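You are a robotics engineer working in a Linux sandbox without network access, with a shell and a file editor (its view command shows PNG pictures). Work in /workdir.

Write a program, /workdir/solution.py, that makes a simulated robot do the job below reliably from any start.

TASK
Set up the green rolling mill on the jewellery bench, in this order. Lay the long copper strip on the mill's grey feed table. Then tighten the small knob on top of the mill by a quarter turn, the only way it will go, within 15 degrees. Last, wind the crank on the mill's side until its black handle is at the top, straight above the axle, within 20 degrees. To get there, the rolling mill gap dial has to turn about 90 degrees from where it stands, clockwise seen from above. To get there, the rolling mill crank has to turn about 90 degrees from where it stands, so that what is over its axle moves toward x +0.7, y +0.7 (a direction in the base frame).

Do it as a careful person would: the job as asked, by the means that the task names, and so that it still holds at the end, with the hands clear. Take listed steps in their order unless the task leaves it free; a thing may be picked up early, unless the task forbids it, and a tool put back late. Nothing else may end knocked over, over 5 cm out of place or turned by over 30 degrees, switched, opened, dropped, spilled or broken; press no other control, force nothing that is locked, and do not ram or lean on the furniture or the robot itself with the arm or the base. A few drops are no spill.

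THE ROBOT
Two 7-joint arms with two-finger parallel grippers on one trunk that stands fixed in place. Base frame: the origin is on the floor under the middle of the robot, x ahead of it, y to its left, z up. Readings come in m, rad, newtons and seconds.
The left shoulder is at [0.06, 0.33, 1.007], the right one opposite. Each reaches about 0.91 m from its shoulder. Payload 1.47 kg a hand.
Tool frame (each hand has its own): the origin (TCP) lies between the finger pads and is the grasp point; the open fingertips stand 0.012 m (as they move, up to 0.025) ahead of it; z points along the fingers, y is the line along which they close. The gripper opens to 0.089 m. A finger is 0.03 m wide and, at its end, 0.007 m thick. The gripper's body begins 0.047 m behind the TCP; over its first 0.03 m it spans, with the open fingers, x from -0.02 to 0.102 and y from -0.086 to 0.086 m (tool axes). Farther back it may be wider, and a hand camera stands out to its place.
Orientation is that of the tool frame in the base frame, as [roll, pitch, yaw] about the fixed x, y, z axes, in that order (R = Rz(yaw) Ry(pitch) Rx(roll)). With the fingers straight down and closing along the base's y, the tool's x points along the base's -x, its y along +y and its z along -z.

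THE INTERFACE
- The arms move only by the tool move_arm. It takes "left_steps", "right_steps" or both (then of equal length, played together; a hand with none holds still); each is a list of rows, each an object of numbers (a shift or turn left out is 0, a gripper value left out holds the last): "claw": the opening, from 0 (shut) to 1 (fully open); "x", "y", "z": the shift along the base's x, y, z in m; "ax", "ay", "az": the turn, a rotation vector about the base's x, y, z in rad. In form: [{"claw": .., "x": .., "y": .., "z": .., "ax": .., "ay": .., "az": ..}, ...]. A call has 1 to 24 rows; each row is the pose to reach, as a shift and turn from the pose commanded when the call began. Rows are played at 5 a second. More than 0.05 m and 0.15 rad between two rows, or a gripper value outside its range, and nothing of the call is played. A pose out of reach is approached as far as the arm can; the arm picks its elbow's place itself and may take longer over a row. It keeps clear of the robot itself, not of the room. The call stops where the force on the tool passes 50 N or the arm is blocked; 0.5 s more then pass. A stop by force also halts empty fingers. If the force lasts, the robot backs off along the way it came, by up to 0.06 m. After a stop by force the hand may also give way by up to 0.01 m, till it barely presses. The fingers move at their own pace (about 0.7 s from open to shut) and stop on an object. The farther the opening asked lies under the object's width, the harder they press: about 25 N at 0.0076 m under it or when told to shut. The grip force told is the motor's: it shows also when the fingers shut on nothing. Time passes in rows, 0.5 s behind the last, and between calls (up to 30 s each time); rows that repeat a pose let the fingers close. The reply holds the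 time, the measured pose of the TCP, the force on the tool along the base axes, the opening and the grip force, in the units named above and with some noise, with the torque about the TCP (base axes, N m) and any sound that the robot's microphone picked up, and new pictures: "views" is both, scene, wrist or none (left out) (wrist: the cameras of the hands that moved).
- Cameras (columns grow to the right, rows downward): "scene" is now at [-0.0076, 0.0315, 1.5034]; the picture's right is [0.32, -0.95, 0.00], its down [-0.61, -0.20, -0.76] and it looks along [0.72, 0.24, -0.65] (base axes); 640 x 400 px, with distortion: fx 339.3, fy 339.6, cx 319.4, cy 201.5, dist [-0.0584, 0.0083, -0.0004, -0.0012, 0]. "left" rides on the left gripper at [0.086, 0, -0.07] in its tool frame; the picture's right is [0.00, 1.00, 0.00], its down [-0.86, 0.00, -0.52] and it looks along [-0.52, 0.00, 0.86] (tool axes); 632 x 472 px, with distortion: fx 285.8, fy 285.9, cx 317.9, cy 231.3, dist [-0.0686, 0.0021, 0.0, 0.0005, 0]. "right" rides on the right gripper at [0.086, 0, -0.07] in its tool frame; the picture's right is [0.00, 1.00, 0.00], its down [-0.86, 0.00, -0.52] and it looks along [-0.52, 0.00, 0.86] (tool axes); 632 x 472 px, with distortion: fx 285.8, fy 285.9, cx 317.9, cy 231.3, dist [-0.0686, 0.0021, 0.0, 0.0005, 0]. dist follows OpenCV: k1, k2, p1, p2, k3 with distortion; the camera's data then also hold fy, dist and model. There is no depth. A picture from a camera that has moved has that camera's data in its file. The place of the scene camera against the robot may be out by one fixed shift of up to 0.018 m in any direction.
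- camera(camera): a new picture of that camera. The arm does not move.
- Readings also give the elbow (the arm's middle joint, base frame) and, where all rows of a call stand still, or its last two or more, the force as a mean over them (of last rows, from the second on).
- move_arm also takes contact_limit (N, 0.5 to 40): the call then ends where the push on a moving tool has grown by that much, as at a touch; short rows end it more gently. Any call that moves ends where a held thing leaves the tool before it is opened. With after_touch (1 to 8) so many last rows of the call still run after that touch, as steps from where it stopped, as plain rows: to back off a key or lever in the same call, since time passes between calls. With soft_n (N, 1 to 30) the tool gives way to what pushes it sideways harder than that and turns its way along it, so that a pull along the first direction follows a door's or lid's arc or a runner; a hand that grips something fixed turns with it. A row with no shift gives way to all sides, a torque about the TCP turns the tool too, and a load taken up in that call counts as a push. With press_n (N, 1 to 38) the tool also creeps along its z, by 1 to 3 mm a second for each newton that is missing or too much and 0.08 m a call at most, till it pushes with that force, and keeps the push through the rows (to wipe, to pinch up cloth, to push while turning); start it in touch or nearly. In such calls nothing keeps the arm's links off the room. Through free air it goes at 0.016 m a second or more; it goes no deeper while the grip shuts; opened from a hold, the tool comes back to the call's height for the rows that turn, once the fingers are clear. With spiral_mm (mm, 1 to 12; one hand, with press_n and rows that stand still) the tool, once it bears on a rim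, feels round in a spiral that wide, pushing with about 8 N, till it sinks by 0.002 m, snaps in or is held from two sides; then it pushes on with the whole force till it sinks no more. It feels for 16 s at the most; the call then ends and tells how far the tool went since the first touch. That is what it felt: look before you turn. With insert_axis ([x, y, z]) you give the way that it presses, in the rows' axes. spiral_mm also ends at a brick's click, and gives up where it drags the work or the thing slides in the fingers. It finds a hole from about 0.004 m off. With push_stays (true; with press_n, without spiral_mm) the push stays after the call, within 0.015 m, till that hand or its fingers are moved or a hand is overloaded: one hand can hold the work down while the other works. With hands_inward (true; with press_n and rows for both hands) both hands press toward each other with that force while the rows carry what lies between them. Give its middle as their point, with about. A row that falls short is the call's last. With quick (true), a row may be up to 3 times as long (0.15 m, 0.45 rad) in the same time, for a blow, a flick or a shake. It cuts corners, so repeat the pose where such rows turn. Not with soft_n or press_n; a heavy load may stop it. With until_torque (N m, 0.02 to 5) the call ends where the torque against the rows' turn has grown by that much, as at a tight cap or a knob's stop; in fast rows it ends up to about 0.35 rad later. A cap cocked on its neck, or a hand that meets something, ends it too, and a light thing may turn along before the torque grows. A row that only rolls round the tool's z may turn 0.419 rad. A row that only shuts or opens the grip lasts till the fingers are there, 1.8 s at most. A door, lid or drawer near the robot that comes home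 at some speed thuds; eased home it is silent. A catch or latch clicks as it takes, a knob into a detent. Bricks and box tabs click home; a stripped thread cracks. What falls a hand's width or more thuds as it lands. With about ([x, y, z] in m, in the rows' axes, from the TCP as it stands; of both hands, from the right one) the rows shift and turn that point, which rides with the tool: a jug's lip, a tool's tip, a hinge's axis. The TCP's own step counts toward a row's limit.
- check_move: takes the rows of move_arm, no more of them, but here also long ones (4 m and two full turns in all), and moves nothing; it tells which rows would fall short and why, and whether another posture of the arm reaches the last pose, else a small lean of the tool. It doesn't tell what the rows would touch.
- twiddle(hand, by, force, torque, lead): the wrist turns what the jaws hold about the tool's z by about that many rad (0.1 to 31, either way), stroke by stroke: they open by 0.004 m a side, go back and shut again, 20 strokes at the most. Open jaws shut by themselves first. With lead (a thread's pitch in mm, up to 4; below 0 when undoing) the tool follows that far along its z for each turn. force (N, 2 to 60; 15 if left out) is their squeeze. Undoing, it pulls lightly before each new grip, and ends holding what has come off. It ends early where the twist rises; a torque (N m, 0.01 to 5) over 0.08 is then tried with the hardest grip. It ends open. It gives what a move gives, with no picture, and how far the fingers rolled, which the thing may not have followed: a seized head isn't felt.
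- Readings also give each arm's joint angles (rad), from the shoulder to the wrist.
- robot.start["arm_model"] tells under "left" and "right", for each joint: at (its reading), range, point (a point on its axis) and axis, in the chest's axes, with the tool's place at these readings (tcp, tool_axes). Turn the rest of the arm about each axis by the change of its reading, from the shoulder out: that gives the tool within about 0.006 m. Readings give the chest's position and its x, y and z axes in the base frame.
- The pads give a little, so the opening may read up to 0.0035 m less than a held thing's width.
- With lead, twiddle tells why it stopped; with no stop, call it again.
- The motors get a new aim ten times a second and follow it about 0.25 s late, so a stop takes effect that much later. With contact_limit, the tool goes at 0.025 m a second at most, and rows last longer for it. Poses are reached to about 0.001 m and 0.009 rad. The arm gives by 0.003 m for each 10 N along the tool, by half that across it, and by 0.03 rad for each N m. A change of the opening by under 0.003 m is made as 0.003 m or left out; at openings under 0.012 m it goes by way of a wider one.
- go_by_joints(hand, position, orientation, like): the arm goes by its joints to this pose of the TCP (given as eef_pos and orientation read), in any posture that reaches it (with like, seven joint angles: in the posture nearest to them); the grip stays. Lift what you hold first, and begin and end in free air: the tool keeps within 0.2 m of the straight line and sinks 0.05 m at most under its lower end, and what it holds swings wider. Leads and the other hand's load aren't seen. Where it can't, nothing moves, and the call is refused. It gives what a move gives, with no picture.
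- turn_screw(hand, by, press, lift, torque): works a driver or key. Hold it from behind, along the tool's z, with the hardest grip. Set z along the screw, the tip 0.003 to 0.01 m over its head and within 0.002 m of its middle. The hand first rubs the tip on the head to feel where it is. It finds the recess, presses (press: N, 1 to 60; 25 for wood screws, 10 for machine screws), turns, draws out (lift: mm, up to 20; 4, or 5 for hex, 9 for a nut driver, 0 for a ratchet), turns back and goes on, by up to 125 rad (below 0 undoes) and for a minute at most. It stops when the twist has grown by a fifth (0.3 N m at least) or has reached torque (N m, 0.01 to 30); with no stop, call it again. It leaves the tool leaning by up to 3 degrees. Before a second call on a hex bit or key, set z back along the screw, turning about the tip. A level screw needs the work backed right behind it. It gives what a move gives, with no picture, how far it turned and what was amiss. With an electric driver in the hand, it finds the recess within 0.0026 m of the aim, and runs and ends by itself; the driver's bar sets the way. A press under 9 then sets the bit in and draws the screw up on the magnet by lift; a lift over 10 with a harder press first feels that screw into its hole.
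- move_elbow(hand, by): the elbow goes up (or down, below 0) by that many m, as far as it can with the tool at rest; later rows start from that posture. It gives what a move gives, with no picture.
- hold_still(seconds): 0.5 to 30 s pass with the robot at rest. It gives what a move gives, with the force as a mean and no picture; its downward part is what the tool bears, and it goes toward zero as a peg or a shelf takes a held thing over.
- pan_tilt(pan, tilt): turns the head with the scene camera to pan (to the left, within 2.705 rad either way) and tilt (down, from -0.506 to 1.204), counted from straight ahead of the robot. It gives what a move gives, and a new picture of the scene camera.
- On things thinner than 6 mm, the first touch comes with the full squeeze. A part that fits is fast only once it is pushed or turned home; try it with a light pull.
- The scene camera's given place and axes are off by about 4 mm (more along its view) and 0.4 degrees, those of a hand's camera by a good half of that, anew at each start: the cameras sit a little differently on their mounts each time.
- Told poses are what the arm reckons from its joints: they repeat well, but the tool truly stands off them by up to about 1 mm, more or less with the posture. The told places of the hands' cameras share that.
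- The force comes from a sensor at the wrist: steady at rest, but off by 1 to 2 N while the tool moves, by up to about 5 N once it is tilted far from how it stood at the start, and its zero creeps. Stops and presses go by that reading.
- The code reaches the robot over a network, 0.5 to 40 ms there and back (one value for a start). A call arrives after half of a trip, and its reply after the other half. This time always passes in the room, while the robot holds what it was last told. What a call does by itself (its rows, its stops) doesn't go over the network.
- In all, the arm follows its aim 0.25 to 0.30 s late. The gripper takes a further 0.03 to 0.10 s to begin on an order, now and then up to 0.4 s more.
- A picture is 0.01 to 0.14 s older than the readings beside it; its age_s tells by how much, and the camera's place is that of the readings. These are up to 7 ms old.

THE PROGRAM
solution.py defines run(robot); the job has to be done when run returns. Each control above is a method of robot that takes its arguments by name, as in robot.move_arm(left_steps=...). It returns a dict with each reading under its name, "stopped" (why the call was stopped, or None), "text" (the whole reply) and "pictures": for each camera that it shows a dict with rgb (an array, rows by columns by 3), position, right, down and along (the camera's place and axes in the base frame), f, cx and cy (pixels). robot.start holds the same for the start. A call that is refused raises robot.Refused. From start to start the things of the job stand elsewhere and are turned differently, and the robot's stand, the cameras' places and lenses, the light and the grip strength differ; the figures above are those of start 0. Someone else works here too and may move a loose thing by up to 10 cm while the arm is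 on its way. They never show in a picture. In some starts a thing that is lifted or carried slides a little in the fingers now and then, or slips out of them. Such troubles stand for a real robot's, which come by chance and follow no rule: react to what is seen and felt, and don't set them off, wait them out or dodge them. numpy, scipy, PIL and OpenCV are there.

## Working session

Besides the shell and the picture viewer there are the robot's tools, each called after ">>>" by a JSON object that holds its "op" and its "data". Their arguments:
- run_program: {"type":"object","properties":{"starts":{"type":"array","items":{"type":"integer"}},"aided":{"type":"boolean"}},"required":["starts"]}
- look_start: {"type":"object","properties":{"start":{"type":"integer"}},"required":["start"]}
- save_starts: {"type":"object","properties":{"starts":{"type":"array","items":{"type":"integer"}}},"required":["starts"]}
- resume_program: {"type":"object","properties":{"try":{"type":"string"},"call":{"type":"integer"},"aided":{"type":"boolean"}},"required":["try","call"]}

Start 0 reads:
time: 0.0
left_eef_pos: [0.2956, 0.2568, 1.284]
left_orientation: [3.141, 0.0, 3.14]
left_wrist_force: [0.0, 0.0, 0.0]
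left_wrist_torque: [0.0, 0.0, 0.0]
left_gripper_width: 0.0887
left_gripper_force: 0.0
left_joint angles: [1.445, -0.634, -0.485, 1.489, -0.349, 2.199, -2.311]
left_elbow: [0.0671, 0.468, 1.271]
right_eef_pos: [0.3204, 0.0113, 1.2836]
right_orientation: [3.141, 0.0, 3.14]
right_wrist_force: [0.0, 0.0, 0.0]
right_wrist_torque: [0.0, 0.0, 0.0]
right_gripper_width: 0.0887
right_gripper_force: 0.0
right_joint angles: [0.808, 0.168, 0.145, 0.862, -0.028, 2.114, -2.204]
right_elbow: [0.1241, -0.2519, 1.2869]
chest position: [0.0002, 0.0002, 1.007]
chest axes: [[1.0, -0.0002, 0.0], [0.0002, 1.0, 0.0], [0.0, 0.0, 1.0]]
head pan, tilt: [0.321, 0.703]
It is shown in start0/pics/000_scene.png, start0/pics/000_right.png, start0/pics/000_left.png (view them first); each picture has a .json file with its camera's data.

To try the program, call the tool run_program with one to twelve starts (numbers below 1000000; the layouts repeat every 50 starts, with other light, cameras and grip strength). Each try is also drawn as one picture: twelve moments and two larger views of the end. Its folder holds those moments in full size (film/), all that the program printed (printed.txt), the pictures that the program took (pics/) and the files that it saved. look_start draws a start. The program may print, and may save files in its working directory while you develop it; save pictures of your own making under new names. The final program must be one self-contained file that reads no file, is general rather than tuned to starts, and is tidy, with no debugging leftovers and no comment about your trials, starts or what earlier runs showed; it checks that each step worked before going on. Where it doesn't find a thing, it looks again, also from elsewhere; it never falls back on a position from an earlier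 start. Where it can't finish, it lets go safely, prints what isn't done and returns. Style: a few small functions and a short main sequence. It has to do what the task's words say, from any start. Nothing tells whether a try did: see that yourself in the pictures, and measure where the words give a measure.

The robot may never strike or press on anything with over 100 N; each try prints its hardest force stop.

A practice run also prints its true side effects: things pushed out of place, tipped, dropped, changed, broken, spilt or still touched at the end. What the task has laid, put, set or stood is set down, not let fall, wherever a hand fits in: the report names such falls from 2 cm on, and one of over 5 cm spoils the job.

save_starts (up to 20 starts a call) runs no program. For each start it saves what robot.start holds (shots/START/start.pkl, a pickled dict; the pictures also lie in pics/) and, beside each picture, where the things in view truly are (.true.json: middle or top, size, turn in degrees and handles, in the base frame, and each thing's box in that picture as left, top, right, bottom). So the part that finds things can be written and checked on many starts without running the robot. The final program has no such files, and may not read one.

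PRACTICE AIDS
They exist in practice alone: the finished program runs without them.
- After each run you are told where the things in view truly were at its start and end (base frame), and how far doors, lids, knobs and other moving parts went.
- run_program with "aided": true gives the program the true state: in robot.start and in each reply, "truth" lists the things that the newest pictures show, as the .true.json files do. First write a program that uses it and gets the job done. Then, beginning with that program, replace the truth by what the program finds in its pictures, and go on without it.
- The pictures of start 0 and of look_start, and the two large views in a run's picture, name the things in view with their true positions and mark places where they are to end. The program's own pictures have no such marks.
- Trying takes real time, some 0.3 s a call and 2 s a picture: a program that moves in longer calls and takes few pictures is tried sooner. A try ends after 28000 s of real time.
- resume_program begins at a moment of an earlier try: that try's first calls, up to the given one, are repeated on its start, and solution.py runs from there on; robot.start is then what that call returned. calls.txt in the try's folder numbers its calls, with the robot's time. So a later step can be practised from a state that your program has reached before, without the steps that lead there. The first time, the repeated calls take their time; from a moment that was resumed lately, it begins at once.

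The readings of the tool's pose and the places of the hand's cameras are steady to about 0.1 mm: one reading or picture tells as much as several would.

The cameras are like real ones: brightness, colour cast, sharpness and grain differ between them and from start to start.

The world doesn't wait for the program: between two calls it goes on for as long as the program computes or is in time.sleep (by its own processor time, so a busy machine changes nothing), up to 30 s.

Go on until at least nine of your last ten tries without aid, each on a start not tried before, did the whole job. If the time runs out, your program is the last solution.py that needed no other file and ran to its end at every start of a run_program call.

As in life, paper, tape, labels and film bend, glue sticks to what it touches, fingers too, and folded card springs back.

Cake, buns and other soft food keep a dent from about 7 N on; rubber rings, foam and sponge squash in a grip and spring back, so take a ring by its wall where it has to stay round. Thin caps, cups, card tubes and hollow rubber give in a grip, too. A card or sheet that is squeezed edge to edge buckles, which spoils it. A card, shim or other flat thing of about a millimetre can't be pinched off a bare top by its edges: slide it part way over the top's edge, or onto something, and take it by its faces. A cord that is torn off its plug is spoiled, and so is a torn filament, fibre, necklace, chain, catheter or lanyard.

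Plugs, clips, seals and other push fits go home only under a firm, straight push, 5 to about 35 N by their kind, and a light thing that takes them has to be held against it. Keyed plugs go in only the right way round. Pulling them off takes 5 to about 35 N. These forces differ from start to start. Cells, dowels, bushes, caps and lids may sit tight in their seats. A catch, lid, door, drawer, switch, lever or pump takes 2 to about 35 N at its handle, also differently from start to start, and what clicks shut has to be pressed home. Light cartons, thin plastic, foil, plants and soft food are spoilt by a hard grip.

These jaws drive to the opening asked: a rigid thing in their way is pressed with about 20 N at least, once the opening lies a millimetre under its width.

```bash
cd /workdir; ls -laR . | head -50; cat start0/pics/*.json
```

```text
.:
total 16
drwxr-xr-x  4 agent agent 4096 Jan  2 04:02 .
drwxr-xr-x 22 root  root  4096 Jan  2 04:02 ..
drwxr-xr-x  2 agent agent 4096 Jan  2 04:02 pics
drwxr-xr-x  3 agent agent 4096 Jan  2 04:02 start0

./pics:
total 8
drwxr-xr-x 2 agent agent 4096 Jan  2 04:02 .
drwxr-xr-x 4 agent agent 4096 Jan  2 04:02 ..

./start0:
total 12
drwxr-xr-x 3 agent agent 4096 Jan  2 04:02 .
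drwxr-xr-x 4 agent agent 4096 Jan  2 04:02 ..
drwxr-xr-x 2 agent agent 4096 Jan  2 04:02 pics

./start0/pics:
total 1116
drwxr-xr-x 2 agent agent   4096 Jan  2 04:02 .
drwxr-xr-x 3 agent agent   4096 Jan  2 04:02 ..
-rw-r--r-- 1 agent agent    269 Jan  1  1970 000_left.json
-rw-r--r-- 1 agent agent 371441 Jan  1  1970 000_left.png
-rw-r--r-- 1 agent agent    269 Jan  1  1970 000_right.json
-rw-r--r-- 1 agent agent 381393 Jan  1  1970 000_right.png
-rw-r--r-- 1 agent agent    278 Jan  1  1970 000_scene.json
-rw-r--r-- 1 agent agent 361641 Jan  1  1970 000_scene.png
{"position": [0.2098, 0.2557, 1.3542], "right": [0.0004, 1.0, 0.001], "down": [0.8552, -0.0009, 0.5184], "along": [0.5184, 0.0006, -0.8552], "f": 285.8, "cx": 317.9, "cy": 231.3, "fy": 285.9, "dist": [-0.0686, 0.0021, 0.0, 0.0005, 0], "model": "radial", "age_s": 0.021}{"position": [0.234, 0.0132, 1.3548], "right": [0.0007, 1.0, 0.0013], "down": [0.8553, -0.0012, 0.5183], "along": [0.5183, 0.0008, -0.8553], "f": 285.8, "cx": 317.9, "cy": 231.3, "fy": 285.9, "dist": [-0.0686, 0.0021, 0.0, 0.0005, 0], "model": "radial", "age_s": 0.032}{"position": [-0.0076, 0.0315, 1.5034], "right": [0.3159, -0.9488, 0.0], "down": [-0.6132, -0.2042, -0.7631], "along": [0.724, 0.2411, -0.6463], "f": 339.3, "cx": 319.4, "cy": 201.5, "fy": 339.6, "dist": [-0.0584, 0.0083, -0.0004, -0.0012, 0], "model": "radial", "age_s": 0.038}
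```

View /workdir/start0/pics/000_scene.png

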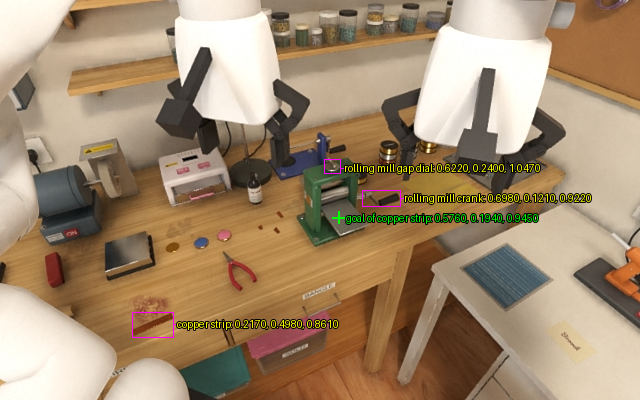

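View /workdir/start0/pics/000_right.png

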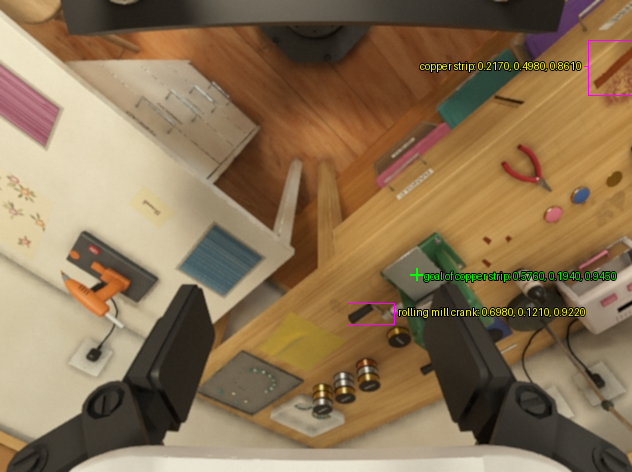

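View /workdir/start0/pics/000_left.png

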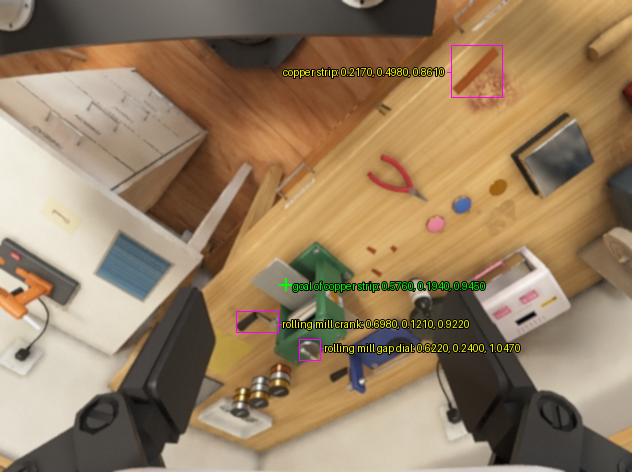

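>>> {"op": "save_starts", "data": {"starts": [0,1,2,3,4,5,6,7,8,9,10,11,12,13,14,15,16,17,18,19]}}

```text
shots/0: start.pkl, pics/000_scene.true.json, pics/000_right.true.json, pics/000_left.true.json
shots/1: start.pkl, pics/000_scene.true.json, pics/000_right.true.json, pics/000_left.true.json
shots/2: start.pkl, pics/000_scene.true.json, pics/000_right.true.json, pics/000_left.true.json
shots/3: start.pkl, pics/000_scene.true.json, pics/000_right.true.json, pics/000_left.true.json
shots/4: start.pkl, pics/000_scene.true.json, pics/000_right.true.json, pics/000_left.true.json
shots/5: start.pkl, pics/000_scene.true.json, pics/000_right.true.json, pics/000_left.true.json
shots/6: start.pkl, pics/000_scene.true.json, pics/000_right.true.json, pics/000_left.true.json
shots/7: start.pkl, pics/000_scene.true.json, pics/000_right.true.json, pics/000_left.true.json
shots/8: start.pkl, pics/000_scene.true.json, pics/000_right.true.json, pics/000_left.true.json
shots/9: start.pkl, pics/000_scene.true.json, pics/000_right.true.json, pics/000_left.true.json
shots/10: start.pkl, pics/000_scene.true.json, pics/000_right.true.json, pics/000_left.true.json
shots/11: start.pkl, pics/000_scene.true.json, pics/000_right.true.json, pics/000_left.true.json
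shots/12: start.pkl, pics/000_scene.true.json, pics/000_right.true.json, pics/000_left.true.json
shots/13: start.pkl, pics/000_scene.true.json, pics/000_right.true.json, pics/000_left.true.json
shots/14: start.pkl, pics/000_scene.true.json, pics/000_right.true.json, pics/000_left.true.json
shots/15: start.pkl, pics/000_scene.true.json, pics/000_right.true.json, pics/000_left.true.json
shots/16: start.pkl, pics/000_scene.true.json, pics/000_right.true.json, pics/000_left.true.json
shots/17: start.pkl, pics/000_scene.true.json, pics/000_right.true.json, pics/000_left.true.json
shots/18: start.pkl, pics/000_scene.true.json, pics/000_right.true.json, pics/000_left.true.json
shots/19: start.pkl, pics/000_scene.true.json, pics/000_right.true.json, pics/000_left.true.json
```

```bash
cd /workdir; nproc; free -g; python3 -c "import sys,numpy,scipy,cv2;print(sys.version,numpy.__version__,scipy.__version__,cv2.__version__)"; pip list 2>/dev/null
```

```text
2
               total        used        free      shared  buff/cache   available
Mem:               3           0           3           0           0           3
Swap:              0           0           0
3.13.15 (main, Aug  5 2026, 12:25:43) [GCC 15.3.0] 2.3.5 1.16.1 4.12.0
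```

```bash
cd /workdir; ls shots shots/0 shots/0/pics; cat shots/0/pics/*.true.json; python3 -c "
import pickle
d=pickle.load(open('shots/0/start.pkl','rb'))
for k,v in d.items():
    if k!='pictures': print(k,v)
    else:
        for c,p in v.items(): print(c,{a:(b if a!='rgb' else b.shape) for a,b in p.items()})
"
```

```text
shots:
0
1
10
11
12
13
14
15
16
17
18
19
2
3
4
5
6
7
8
9

shots/0:
pics
start.pkl

shots/0/pics:
000_left.json
000_left.png
000_left.true.json
000_right.json
000_right.png
000_right.true.json
000_scene.json
000_scene.png
000_scene.true.json
{"time_s": 0.0, "things": [{"name": "copper strip", "centre": [0.217, 0.498, 0.861], "size": [0.016, 0.08, 0.001], "yaw": -131.0, "tilt": 0, "foot_top_z": [0.86, 0.861], "box": [451, 45, 502, 97]}, {"name": "rolling mill feed table", "top": [0.576, 0.194, 0.945], "size": [0.076, 0.108], "yaw": -45.0}, {"name": "rolling mill gap dial", "centre": [0.622, 0.24, 1.047], "handles": [[0.622, 0.24, 1.054]], "moves": "turns", "axis": [0.0, 0.0, -1.0], "pivot": [0.622, 0.24, 1.04], "now": 0.0, "shut_open": [0.0, 210.0], "box": [299, 339, 320, 360]}, {"name": "rolling mill crank", "centre": [0.698, 0.121, 0.922], "handles": [[0.701, 0.098, 0.922]], "moves": "turns", "axis": [-0.71, 0.71, 0.0], "pivot": [0.693, 0.17, 0.922], "now": 90.0, "shut_open": [0.0, 360.0], "box": [236, 311, 278, 332]}]}{"time_s": 0.0, "things": [{"name": "copper strip", "centre": [0.217, 0.498, 0.861], "size": [0.016, 0.08, 0.001], "yaw": -131.0, "tilt": 0, "foot_top_z": [0.86, 0.861], "box": [588, 40, 641, 95]}, {"name": "rolling mill feed table", "top": [0.576, 0.194, 0.945], "size": [0.076, 0.108], "yaw": -45.0}, {"name": "rolling mill gap dial", "centre": [0.622, 0.24, 1.047], "handles": [[0.622, 0.24, 1.054]], "moves": "turns", "axis": [0.0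, 0.0, -1.0], "pivot": [0.622, 0.24, 1.04], "now": 0.0, "shut_open": [0.0, 210.0]}, {"name": "rolling mill crank", "centre": [0.698, 0.121, 0.922], "handles": [[0.701, 0.098, 0.922]], "moves": "turns", "axis": [-0.71, 0.71, 0.0], "pivot": [0.693, 0.17, 0.922], "now": 90.0, "shut_open": [0.0, 360.0], "box": [347, 303, 394, 324]}]}{"time_s": 0.0, "things": [{"name": "copper strip", "centre": [0.217, 0.498, 0.861], "size": [0.016, 0.08, 0.001], "yaw": -131.0, "tilt": 0, "foot_top_z": [0.86, 0.861], "box": [132, 312, 173, 337]}, {"name": "rolling mill feed table", "top": [0.576, 0.194, 0.945], "size": [0.076, 0.108], "yaw": -45.0}, {"name": "rolling mill gap dial", "centre": [0.622, 0.24, 1.047], "handles": [[0.622, 0.24, 1.054]], "moves": "turns", "axis": [0.0, 0.0, -1.0], "pivot": [0.622, 0.24, 1.04], "now": 0.0, "shut_open": [0.0, 210.0], "box": [324, 159, 340, 173]}, {"name": "rolling mill crank", "centre": [0.698, 0.121, 0.922], "handles": [[0.701, 0.098, 0.922]], "moves": "turns", "axis": [-0.71, 0.71, 0.0], "pivot": [0.693, 0.17, 0.922], "now": 90.0, "shut_open": [0.0, 360.0], "box": [362, 190, 400, 206]}]}stopped None
text time: 0.0
left_eef_pos: [0.2956, 0.2568, 1.284]
left_orientation: [3.141, 0.0, 3.14]
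left_wrist_force: [0.0, 0.0, 0.0]
left_wrist_torque: [0.0, 0.0, 0.0]
left_gripper_width: 0.0887
left_gripper_force: 0.0
left_joint angles: [1.445, -0.634, -0.485, 1.489, -0.349, 2.199, -2.311]
left_elbow: [0.0671, 0.468, 1.271]
right_eef_pos: [0.3204, 0.0113, 1.2836]
right_orientation: [3.141, 0.0, 3.14]
right_wrist_force: [0.0, 0.0, 0.0]
right_wrist_torque: [0.0, 0.0, 0.0]
right_gripper_width: 0.0887
right_gripper_force: 0.0
right_joint angles: [0.808, 0.168, 0.145, 0.862, -0.028, 2.114, -2.204]
right_elbow: [0.1241, -0.2519, 1.2869]
chest position: [0.0002, 0.0002, 1.007]
chest axes: [[1.0, -0.0002, 0.0], [0.0002, 1.0, 0.0], [0.0, 0.0, 1.0]]
head pan, tilt: [0.321, 0.703]
time 0.0
left_eef_pos [0.2956, 0.2568, 1.284]
left_orientation [3.141, 0.0, 3.14]
left_wrist_force [0.0, 0.0, 0.0]
left_wrist_torque [0.0, 0.0, 0.0]
left_gripper_width 0.0887
left_gripper_force 0.0
left_joint angles [1.445, -0.634, -0.485, 1.489, -0.349, 2.199, -2.311]
left_elbow [0.0671, 0.468, 1.271]
right_eef_pos [0.3204, 0.0113, 1.2836]
right_orientation [3.141, 0.0, 3.14]
right_wrist_force [0.0, 0.0, 0.0]
right_wrist_torque [0.0, 0.0, 0.0]
right_gripper_width 0.0887
right_gripper_force 0.0
right_joint angles [0.808, 0.168, 0.145, 0.862, -0.028, 2.114, -2.204]
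right_elbow [0.1241, -0.2519, 1.2869]
chest position [0.0002, 0.0002, 1.007]
chest axes [[1.0, -0.0002, 0.0], [0.0002, 1.0, 0.0], [0.0, 0.0, 1.0]]
head pan, tilt [0.321, 0.703]
scene {'position': array([-0.0076,  0.0315,  1.5034]), 'right': array([ 0.3159, -0.9488,  0.    ]), 'down': array([-0.6132, -0.2042, -0.7631]), 'along': array([ 0.724 ,  0.2411, -0.6463]), 'f': 339.3, 'cx': 319.4, 'cy': 201.5, 'fy': 339.6, 'dist': array([-0.0584,  0.0083, -0.0004, -0.0012,  0.    ]), 'model': 'radial', 'age_s': 0.038, 'rgb': (400, 640, 3)}
right {'position': array([0.234 , 0.0132, 1.3548]), 'right': array([7.0e-04, 1.0e+00, 1.3e-03]), 'down': array([ 0.8553, -0.0012,  0.5183]), 'along': array([ 5.183e-01,  8.000e-04, -8.553e-01]), 'f': 285.8, 'cx': 317.9, 'cy': 231.3, 'fy': 285.9, 'dist': array([-0.0686,  0.0021,  0.    ,  0.0005,  0.    ]), 'model': 'radial', 'age_s': 0.032, 'rgb': (472, 632, 3)}
left {'position': array([0.2098, 0.2557, 1.3542]), 'right': array([4.e-04, 1.e+00, 1.e-03]), 'down': array([ 0.8552, -0.0009,  0.5184]), 'along': array([ 5.184e-01,  6.000e-04, -8.552e-01]), 'f': 285.8, 'cx': 317.9, 'cy': 231.3, 'fy': 285.9, 'dist': array([-0.0686,  0.0021,  0.    ,  0.0005,  0.    ]), 'model': 'radial', 'age_s': 0.021, 'rgb': (472, 632, 3)}
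arm_model {'left': {'at': [1.44478, -0.63425, -0.48538, 1.48894, -0.34889, 2.19911, -2.31029], 'range': [[-3.05433, 3.05433], [-2.02458, 2.05949], [-3.05433, 3.05433], [-0.05236, 3.15905], [-3.05433, 3.05433], [-1.65806, 3.10669], [-3.05433, 3.05433]], 'point': [[0.06, 0.33, 0.0], [0.06, 0.33, 0.0], [0.0382, 0.5022, 0.236], [0.0672, 0.4682, 0.2635], [0.2444, 0.3129, 0.5239], [0.2444, 0.3129, 0.5239], [0.2956, 0.2567, 0.4269]], 'axis': [[0.0, 0.0, -1.0], [0.9921, 0.1256, 0.0], [0.0744, -0.5878, -0.8056], [0.8303, 0.484, -0.2765], [-0.5444, 0.598, -0.5882], [0.7395, 0.6732, 0.0], [-0.0003, 0.0003, 1.0]], 'slides': [False, False, False, False, False, False, False], 'tcp': [0.2956, 0.2566, 0.2771], 'tool_axes': [[-1.0, 0.0009, -0.0003], [0.0009, 1.0, -0.0003], [0.0003, -0.0003, -1.0]]}, 'right': {'at': [0.80809, 0.16738, 0.14486, 0.86167, -0.02758, 2.11394, -2.204], 'range': [[-3.05433, 3.05433], [-2.02458, 2.05949], [-3.05433, 3.05433], [-0.05236, 3.15905], [-3.05433, 3.05433], [-1.65806, 3.10669], [-3.05433, 3.05433]], 'point': [[0.06, -0.33, 0.0], [0.06, -0.33, 0.0], [0.0937, -0.2947, 0.2889], [0.1236, -0.2524, 0.2803], [0.2754, -0.0498, 0.5236], [0.2754, -0.0498, 0.5236], [0.3204, 0.0114, 0.4266]], 'axis': [[0.0, 0.0, 1.0], [-0.723, 0.6909, 0.0], [0.1151, 0.1204, 0.986], [-0.8137, 0.5808, 0.024], [0.5074, 0.6895, 0.5169], [-0.8056, 0.5925, 0.0004], [-0.0003, 0.0003, -1.0]], 'slides': [False, False, False, False, False, False, False], 'tcp': [0.3204, 0.0114, 0.2768], 'tool_axes': [[-1.0, 0.001, 0.0003], [0.001, 1.0, 0.0003], [-0.0003, 0.0003, -1.0]]}}
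```

>>> {"op": "save_starts", "data": {"starts": [20,21,22,23,24,25,26,27,28,29,30,31,32,33,34,35]}}

```text
shots/20: start.pkl, pics/000_scene.true.json, pics/000_right.true.json, pics/000_left.true.json
shots/21: start.pkl, pics/000_scene.true.json, pics/000_right.true.json, pics/000_left.true.json
shots/22: start.pkl, pics/000_scene.true.json, pics/000_right.true.json, pics/000_left.true.json
shots/23: start.pkl, pics/000_scene.true.json, pics/000_right.true.json, pics/000_left.true.json
shots/24: start.pkl, pics/000_scene.true.json, pics/000_right.true.json, pics/000_left.true.json
shots/25: start.pkl, pics/000_scene.true.json, pics/000_right.true.json, pics/000_left.true.json
shots/26: start.pkl, pics/000_scene.true.json, pics/000_right.true.json, pics/000_left.true.json
shots/27: start.pkl, pics/000_scene.true.json, pics/000_right.true.json, pics/000_left.true.json
shots/28: start.pkl, pics/000_scene.true.json, pics/000_right.true.json, pics/000_left.true.json
shots/29: start.pkl, pics/000_scene.true.json, pics/000_right.true.json, pics/000_left.true.json
shots/30: start.pkl, pics/000_scene.true.json, pics/000_right.true.json, pics/000_left.true.json
shots/31: start.pkl, pics/000_scene.true.json, pics/000_right.true.json, pics/000_left.true.json
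shots/32: start.pkl, pics/000_scene.true.json, pics/000_right.true.json, pics/000_left.true.json
shots/33: start.pkl, pics/000_scene.true.json, pics/000_right.true.json, pics/000_left.true.json
shots/34: start.pkl, pics/000_scene.true.json, pics/000_right.true.json, pics/000_left.true.json
shots/35: start.pkl, pics/000_scene.true.json, pics/000_right.true.json, pics/000_left.true.json
```

```bash
cd /workdir; cat > tab.py <<'E'
import json,pickle,glob,numpy as np
for s in range(50):
    try: d=pickle.load(open(f'shots/{s}/start.pkl','rb'))
    except: continue
    T={}
    vis={}
    for c in ['scene','left','right']:
        for t in json.load(open(f'shots/{s}/pics/000_{c}.true.json'))['things']:
            T[t['name']]=t
            if 'box' in t: vis.setdefault(t['name'],[]).append(c[0])
    st=T.get('copper strip',{});ft=T.get('rolling mill feed table',{});dl=T.get('rolling mill gap dial',{});cr=T.get('rolling mill crank',{})
    print(s,'strip',st.get('centre'),st.get('size'),st.get('yaw'),''.join(vis.get('copper strip',[])),'| tab',ft.get('top'),ft.get('size'),ft.get('yaw'),'| dial',dl.get('pivot'),dl.get('now'),dl.get('axis'),dl.get('shut_open'),'| crank',cr.get('pivot'),cr.get('handles'),cr.get('axis'),cr.get('now'),d['head pan, tilt'],d['chest position'], list(T) if len(T)!=4 else '')
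E
python3 tab.py
```

```text
0 strip [0.217, 0.498, 0.861] [0.016, 0.08, 0.001] -131.0 slr | tab [0.576, 0.194, 0.945] [0.076, 0.108] -45.0 | dial [0.622, 0.24, 1.04] 0.0 [0.0, 0.0, -1.0] [0.0, 210.0] | crank [0.693, 0.17, 0.922] [[0.701, 0.098, 0.922]] [-0.71, 0.71, 0.0] 90.0 [0.321, 0.703] [0.0002, 0.0002, 1.007] 
1 strip [0.23, 0.636, 0.861] [0.016, 0.08, 0.001] 4.0 slr | tab [0.576, 0.194, 0.945] [0.076, 0.108] -45.0 | dial [0.622, 0.24, 1.04] 0.0 [0.0, 0.0, -1.0] [0.0, 210.0] | crank [0.693, 0.17, 0.922] [[0.701, 0.098, 0.922]] [-0.71, 0.71, 0.0] 90.0 [0.55, 0.684] [0.0, 0.0001, 1.007] 
2 strip [0.256, 0.523, 0.861] [0.016, 0.08, 0.001] -2.0 slr | tab [0.611, 0.229, 0.945] [0.076, 0.108] -45.0 | dial [0.658, 0.276, 1.04] 0.0 [0.0, 0.0, -1.0] [0.0, 210.0] | crank [0.728, 0.205, 0.922] [[0.736, 0.133, 0.922]] [-0.71, 0.71, 0.0] 90.0 [0.695, 0.611] [-0.0002, 0.0001, 1.007] 
3 strip [0.693, 0.124, 0.861] [0.016, 0.08, 0.001] 81.0 sl | tab [0.594, -0.27, 0.945] [0.076, 0.108] -90.0 | dial [0.66, -0.27, 1.04] 0.0 [0.0, 0.0, -1.0] [0.0, 210.0] | crank [0.66, -0.37, 0.922] [[0.615, -0.426, 0.922]] [0.0, 1.0, 0.0] 90.0 [-0.415, 0.565] [0.0001, -0.0001, 1.0071] 
4 strip [0.279, 0.426, 0.861] [0.016, 0.08, 0.001] 11.0 slr | tab [0.576, 0.194, 0.945] [0.076, 0.108] -45.0 | dial [0.622, 0.24, 1.04] 0.0 [0.0, 0.0, -1.0] [0.0, 210.0] | crank [0.693, 0.17, 0.922] [[0.701, 0.098, 0.922]] [-0.71, 0.71, 0.0] 90.0 [0.269, 0.757] [0.0001, 0.0001, 1.0071] 
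5 strip [0.354, 0.679, 0.861] [0.016, 0.08, 0.001] -146.0 slr | tab [0.682, 0.229, 0.945] [0.076, 0.108] -45.0 | dial [0.728, 0.276, 1.04] 0.0 [0.0, 0.0, -1.0] [0.0, 210.0] | crank [0.799, 0.205, 0.922] [[0.807, 0.133, 0.922]] [-0.71, 0.71, 0.0] 90.0 [0.557, 0.63] [0.0, -0.0001, 1.0071] 
6 strip [0.348, 0.725, 0.861] [0.016, 0.08, 0.001] -59.0 sl | tab [0.682, 0.229, 0.945] [0.076, 0.108] -45.0 | dial [0.728, 0.276, 1.04] 0.0 [0.0, 0.0, -1.0] [0.0, 210.0] | crank [0.799, 0.205, 0.922] [[0.807, 0.134, 0.922]] [-0.71, 0.71, 0.0] 90.0 [0.546, 0.74] [0.0001, -0.0, 1.0072] 
7 strip [0.359, 0.641, 0.861] [0.016, 0.08, 0.001] -167.0 slr | tab [0.646, 0.264, 0.945] [0.076, 0.108] -45.0 | dial [0.693, 0.311, 1.04] 0.0 [0.0, 0.0, -1.0] [0.0, 210.0] | crank [0.764, 0.24, 0.922] [[0.771, 0.169, 0.922]] [-0.71, 0.71, 0.0] 90.0 [0.325, 0.553] [0.0001, -0.0001, 1.0069] 
8 strip [0.4, 0.608, 0.861] [0.016, 0.08, 0.001] 160.0 slr | tab [0.646, 0.264, 0.945] [0.076, 0.108] -45.0 | dial [0.693, 0.311, 1.04] 0.0 [0.0, 0.0, -1.0] [0.0, 210.0] | crank [0.764, 0.24, 0.922] [[0.771, 0.169, 0.922]] [-0.71, 0.71, 0.0] 90.0 [0.482, 0.614] [0.0001, -0.0001, 1.0069] 
9 strip [0.392, 0.536, 0.861] [0.016, 0.08, 0.001] 154.0 slr | tab [0.646, 0.194, 0.945] [0.076, 0.108] -45.0 | dial [0.693, 0.24, 1.04] 0.0 [0.0, 0.0, -1.0] [0.0, 210.0] | crank [0.764, 0.17, 0.922] [[0.771, 0.098, 0.922]] [-0.71, 0.71, 0.0] 90.0 [0.398, 0.607] [-0.0, -0.0, 1.0069] 
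10 strip [0.344, 0.413, 0.861] [0.016, 0.08, 0.001] 33.0 slr | tab [0.646, 0.194, 0.945] [0.076, 0.108] -45.0 | dial [0.693, 0.24, 1.04] 0.0 [0.0, 0.0, -1.0] [0.0, 210.0] | crank [0.764, 0.17, 0.922] [[0.771, 0.098, 0.922]] [-0.71, 0.71, 0.0] 90.0 [0.628, 0.618] [0.0001, 0.0, 1.007] 
11 strip [0.279, 0.638, 0.861] [0.016, 0.08, 0.001] -95.0 slr | tab [0.646, 0.264, 0.945] [0.076, 0.108] -45.0 | dial [0.693, 0.311, 1.04] 0.0 [0.0, 0.0, -1.0] [0.0, 210.0] | crank [0.764, 0.24, 0.922] [[0.771, 0.169, 0.922]] [-0.71, 0.71, 0.0] 90.0 [0.361, 0.789] [0.0001, 0.0001, 1.0071] 
12 strip [0.546, 0.216, 0.861] [0.016, 0.08, 0.001] -106.0 slr | tab [0.544, -0.32, 0.945] [0.076, 0.108] -90.0 | dial [0.61, -0.32, 1.04] 0.0 [0.0, 0.0, -1.0] [0.0, 210.0] | crank [0.61, -0.42, 0.922] [[0.565, -0.476, 0.922]] [0.0, 1.0, 0.0] 90.0 [-0.056, 0.785] [-0.0001, 0.0, 1.0069] 
13 strip [0.301, 0.499, 0.861] [0.016, 0.08, 0.001] -164.0 slr | tab [0.611, 0.229, 0.945] [0.076, 0.108] -45.0 | dial [0.658, 0.276, 1.04] 0.0 [0.0, 0.0, -1.0] [0.0, 210.0] | crank [0.728, 0.205, 0.922] [[0.736, 0.134, 0.922]] [-0.71, 0.71, 0.0] 90.0 [0.607, 0.627] [-0.0001, 0.0001, 1.0067] 
14 strip [0.513, 0.292, 0.861] [0.016, 0.08, 0.001] 88.0 slr | tab [0.494, -0.27, 0.945] [0.076, 0.108] -90.0 | dial [0.56, -0.27, 1.04] 0.0 [0.0, 0.0, -1.0] [0.0, 210.0] | crank [0.56, -0.37, 0.922] [[0.515, -0.426, 0.922]] [0.0, 1.0, 0.0] 90.0 [0.033, 0.84] [-0.0, -0.0001, 1.0071] 
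15 strip [0.286, 0.571, 0.861] [0.016, 0.08, 0.001] -178.0 slr | tab [0.646, 0.264, 0.945] [0.076, 0.108] -45.0 | dial [0.693, 0.311, 1.04] 0.0 [0.0, 0.0, -1.0] [0.0, 210.0] | crank [0.764, 0.24, 0.922] [[0.771, 0.169, 0.922]] [-0.71, 0.71, 0.0] 90.0 [0.454, 0.572] [0.0, 0.0001, 1.007] 
16 strip [0.297, 0.529, 0.861] [0.016, 0.08, 0.001] 33.0 slr | tab [0.611, 0.229, 0.945] [0.076, 0.108] -45.0 | dial [0.658, 0.276, 1.04] 0.0 [0.0, 0.0, -1.0] [0.0, 210.0] | crank [0.728, 0.205, 0.922] [[0.736, 0.133, 0.922]] [-0.71, 0.71, 0.0] 90.0 [0.339, 0.62] [-0.0002, 0.0, 1.0071] 
17 strip [0.605, 0.113, 0.861] [0.016, 0.08, 0.001] -85.0 slr | tab [0.544, -0.32, 0.945] [0.076, 0.108] -90.0 | dial [0.61, -0.32, 1.04] 0.0 [0.0, 0.0, -1.0] [0.0, 210.0] | crank [0.61, -0.42, 0.922] [[0.565, -0.476, 0.922]] [0.0, 1.0, 0.0] 90.0 [-0.546, 0.859] [0.0, 0.0002, 1.0071] 
18 strip [0.414, 0.542, 0.861] [0.016, 0.08, 0.001] -139.0 slr | tab [0.646, 0.194, 0.945] [0.076, 0.108] -45.0 | dial [0.693, 0.24, 1.04] 0.0 [0.0, 0.0, -1.0] [0.0, 210.0] | crank [0.764, 0.17, 0.922] [[0.771, 0.098, 0.922]] [-0.71, 0.71, 0.0] 90.0 [0.438, 0.541] [-0.0002, -0.0001, 1.0068] 
19 strip [0.291, 0.571, 0.861] [0.016, 0.08, 0.001] -29.0 slr | tab [0.576, 0.194, 0.945] [0.076, 0.108] -45.0 | dial [0.622, 0.24, 1.04] 0.0 [0.0, 0.0, -1.0] [0.0, 210.0] | crank [0.693, 0.17, 0.922] [[0.701, 0.098, 0.922]] [-0.71, 0.71, 0.0] 90.0 [0.525, 0.536] [0.0, -0.0002, 1.0071] 
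20 strip [0.187, 0.535, 0.861] [0.016, 0.08, 0.001] -82.0 slr | tab [0.576, 0.194, 0.945] [0.076, 0.108] -45.0 | dial [0.622, 0.24, 1.04] 0.0 [0.0, 0.0, -1.0] [0.0, 210.0] | crank [0.693, 0.17, 0.922] [[0.701, 0.098, 0.922]] [-0.71, 0.71, 0.0] 90.0 [0.274, 0.792] [-0.0001, -0.0002, 1.0069] 
21 strip [0.26, 0.652, 0.861] [0.016, 0.08, 0.001] 130.0 sl | tab [0.611, 0.229, 0.945] [0.076, 0.108] -45.0 | dial [0.658, 0.276, 1.04] 0.0 [0.0, 0.0, -1.0] [0.0, 210.0] | crank [0.728, 0.205, 0.922] [[0.736, 0.133, 0.922]] [-0.71, 0.71, 0.0] 90.0 [0.464, 0.702] [-0.0003, -0.0001, 1.0071] 
22 strip [0.214, 0.609, 0.861] [0.016, 0.08, 0.001] 172.0 slr | tab [0.611, 0.229, 0.945] [0.076, 0.108] -45.0 | dial [0.658, 0.276, 1.04] 0.0 [0.0, 0.0, -1.0] [0.0, 210.0] | crank [0.728, 0.205, 0.922] [[0.736, 0.133, 0.922]] [-0.71, 0.71, 0.0] 90.0 [0.744, 0.761] [0.0, 0.0001, 1.0069] 
23 strip [0.224, 0.642, 0.861] [0.016, 0.08, 0.001] 143.0 sl | tab [0.576, 0.194, 0.945] [0.076, 0.108] -45.0 | dial [0.622, 0.24, 1.04] 0.0 [0.0, 0.0, -1.0] [0.0, 210.0] | crank [0.693, 0.17, 0.922] [[0.701, 0.098, 0.922]] [-0.71, 0.71, 0.0] 90.0 [0.387, 0.654] [0.0, 0.0, 1.007] 
24 strip [0.18, 0.527, 0.861] [0.016, 0.08, 0.001] -17.0 slr | tab [0.576, 0.194, 0.945] [0.076, 0.108] -45.0 | dial [0.622, 0.24, 1.04] 0.0 [0.0, 0.0, -1.0] [0.0, 210.0] | crank [0.693, 0.17, 0.922] [[0.701, 0.098, 0.922]] [-0.71, 0.71, 0.0] 90.0 [0.752, 0.667] [0.0, -0.0001, 1.0072] 
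25 strip [0.55, 0.151, 0.861] [0.016, 0.08, 0.001] 61.0 slr | tab [0.544, -0.32, 0.945] [0.076, 0.108] -90.0 | dial [0.61, -0.32, 1.04] 0.0 [0.0, 0.0, -1.0] [0.0, 210.0] | crank [0.61, -0.42, 0.922] [[0.565, -0.476, 0.922]] [0.0, 1.0, 0.0] 90.0 [-0.175, 0.583] [0.0, -0.0, 1.0069] 
26 strip [0.248, 0.565, 0.861] [0.016, 0.08, 0.001] -21.0 slr | tab [0.576, 0.194, 0.945] [0.076, 0.108] -45.0 | dial [0.622, 0.24, 1.04] 0.0 [0.0, 0.0, -1.0] [0.0, 210.0] | crank [0.693, 0.17, 0.922] [[0.701, 0.098, 0.922]] [-0.71, 0.71, 0.0] 90.0 [0.447, 0.791] [-0.0, -0.0001, 1.007] 
27 strip [0.342, 0.545, 0.861] [0.016, 0.08, 0.001] 146.0 slr | tab [0.611, 0.229, 0.945] [0.076, 0.108] -45.0 | dial [0.658, 0.276, 1.04] 0.0 [0.0, 0.0, -1.0] [0.0, 210.0] | crank [0.728, 0.205, 0.922] [[0.736, 0.133, 0.922]] [-0.71, 0.71, 0.0] 90.0 [0.342, 0.534] [0.0, -0.0, 1.0071] 
28 strip [0.341, 0.638, 0.861] [0.016, 0.08, 0.001] 66.0 slr | tab [0.646, 0.264, 0.945] [0.076, 0.108] -45.0 | dial [0.693, 0.311, 1.04] 0.0 [0.0, 0.0, -1.0] [0.0, 210.0] | crank [0.764, 0.24, 0.922] [[0.771, 0.169, 0.922]] [-0.71, 0.71, 0.0] 90.0 [0.574, 0.513] [-0.0, 0.0001, 1.0069] 
29 strip [0.498, 0.111, 0.861] [0.016, 0.08, 0.001] -143.0 slr | tab [0.544, -0.32, 0.945] [0.076, 0.108] -90.0 | dial [0.61, -0.32, 1.04] 0.0 [0.0, 0.0, -1.0] [0.0, 210.0] | crank [0.61, -0.42, 0.922] [[0.565, -0.476, 0.922]] [0.0, 1.0, 0.0] 90.0 [-0.386, 0.616] [-0.0, -0.0002, 1.007] 
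30 strip [0.288, 0.709, 0.861] [0.016, 0.08, 0.001] -96.0 sl | tab [0.646, 0.264, 0.945] [0.076, 0.108] -45.0 | dial [0.693, 0.311, 1.04] 0.0 [0.0, 0.0, -1.0] [0.0, 210.0] | crank [0.764, 0.24, 0.922] [[0.771, 0.169, 0.922]] [-0.71, 0.71, 0.0] 90.0 [0.382, 0.613] [0.0001, 0.0001, 1.007] 
31 strip [0.304, 0.621, 0.861] [0.016, 0.08, 0.001] -117.0 slr | tab [0.611, 0.229, 0.945] [0.076, 0.108] -45.0 | dial [0.658, 0.276, 1.04] 0.0 [0.0, 0.0, -1.0] [0.0, 210.0] | crank [0.728, 0.205, 0.922] [[0.736, 0.133, 0.922]] [-0.71, 0.71, 0.0] 90.0 [0.656, 0.62] [0.0001, -0.0, 1.0069] 
32 strip [0.414, 0.619, 0.861] [0.016, 0.08, 0.001] -115.0 slr | tab [0.682, 0.229, 0.945] [0.076, 0.108] -45.0 | dial [0.728, 0.276, 1.04] 0.0 [0.0, 0.0, -1.0] [0.0, 210.0] | crank [0.799, 0.205, 0.922] [[0.807, 0.133, 0.922]] [-0.71, 0.71, 0.0] 90.0 [0.562, 0.492] [0.0002, -0.0, 1.007] 
33 strip [0.289, 0.628, 0.861] [0.016, 0.08, 0.001] 160.0 slr | tab [0.611, 0.229, 0.945] [0.076, 0.108] -45.0 | dial [0.658, 0.276, 1.04] 0.0 [0.0, 0.0, -1.0] [0.0, 210.0] | crank [0.728, 0.205, 0.922] [[0.736, 0.133, 0.922]] [-0.71, 0.71, 0.0] 90.0 [0.442, 0.681] [0.0, -0.0, 1.0069] 
34 strip [0.201, 0.602, 0.861] [0.016, 0.08, 0.001] 32.0 sl | tab [0.611, 0.229, 0.945] [0.076, 0.108] -45.0 | dial [0.658, 0.276, 1.04] 0.0 [0.0, 0.0, -1.0] [0.0, 210.0] | crank [0.728, 0.205, 0.922] [[0.736, 0.133, 0.922]] [-0.71, 0.71, 0.0] 90.0 [0.572, 0.578] [0.0, 0.0, 1.007] 
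35 strip [0.339, 0.568, 0.861] [0.016, 0.08, 0.001] -111.0 slr | tab [0.611, 0.229, 0.945] [0.076, 0.108] -45.0 | dial [0.658, 0.276, 1.04] 0.0 [0.0, 0.0, -1.0] [0.0, 210.0] | crank [0.728, 0.205, 0.922] [[0.736, 0.133, 0.922]] [-0.71, 0.71, 0.0] 90.0 [0.504, 0.7] [-0.0001, 0.0001, 1.007] 
```

```bash
cd /workdir; mkdir -p v; cat > mont.py <<'E'
import sys,cv2,numpy as np
def mont(files,out,cols=3,scale=1.0):
    ims=[cv2.imread(f) if isinstance(f,str) else f for f in files]
    h=max(i.shape[0] for i in ims);w=max(i.shape[1] for i in ims)
    rows=(len(ims)+cols-1)//cols
    M=np.zeros((rows*h,cols*w,3),np.uint8)
    for k,i in enumerate(ims):
        M[(k//cols)*h:(k//cols)*h+i.shape[0],(k%cols)*w:(k%cols)*w+i.shape[1]]=i
    if scale!=1: M=cv2.resize(M,None,fx=scale,fy=scale,interpolation=cv2.INTER_AREA if scale<1 else cv2.INTER_CUBIC)
    cv2.imwrite(out,M)
if __name__=='__main__':
    mont(sys.argv[4:],sys.argv[1],int(sys.argv[2]),float(sys.argv[3]))
E
python3 mont.py v/a.png 3 1 shots/{1,3,5,12,14,17}/pics/000_scene.png; python3 mont.py v/b.png 3 1 shots/{1,3,5,12,14,17}/pics/000_left.png
```

```text
(no output)
```

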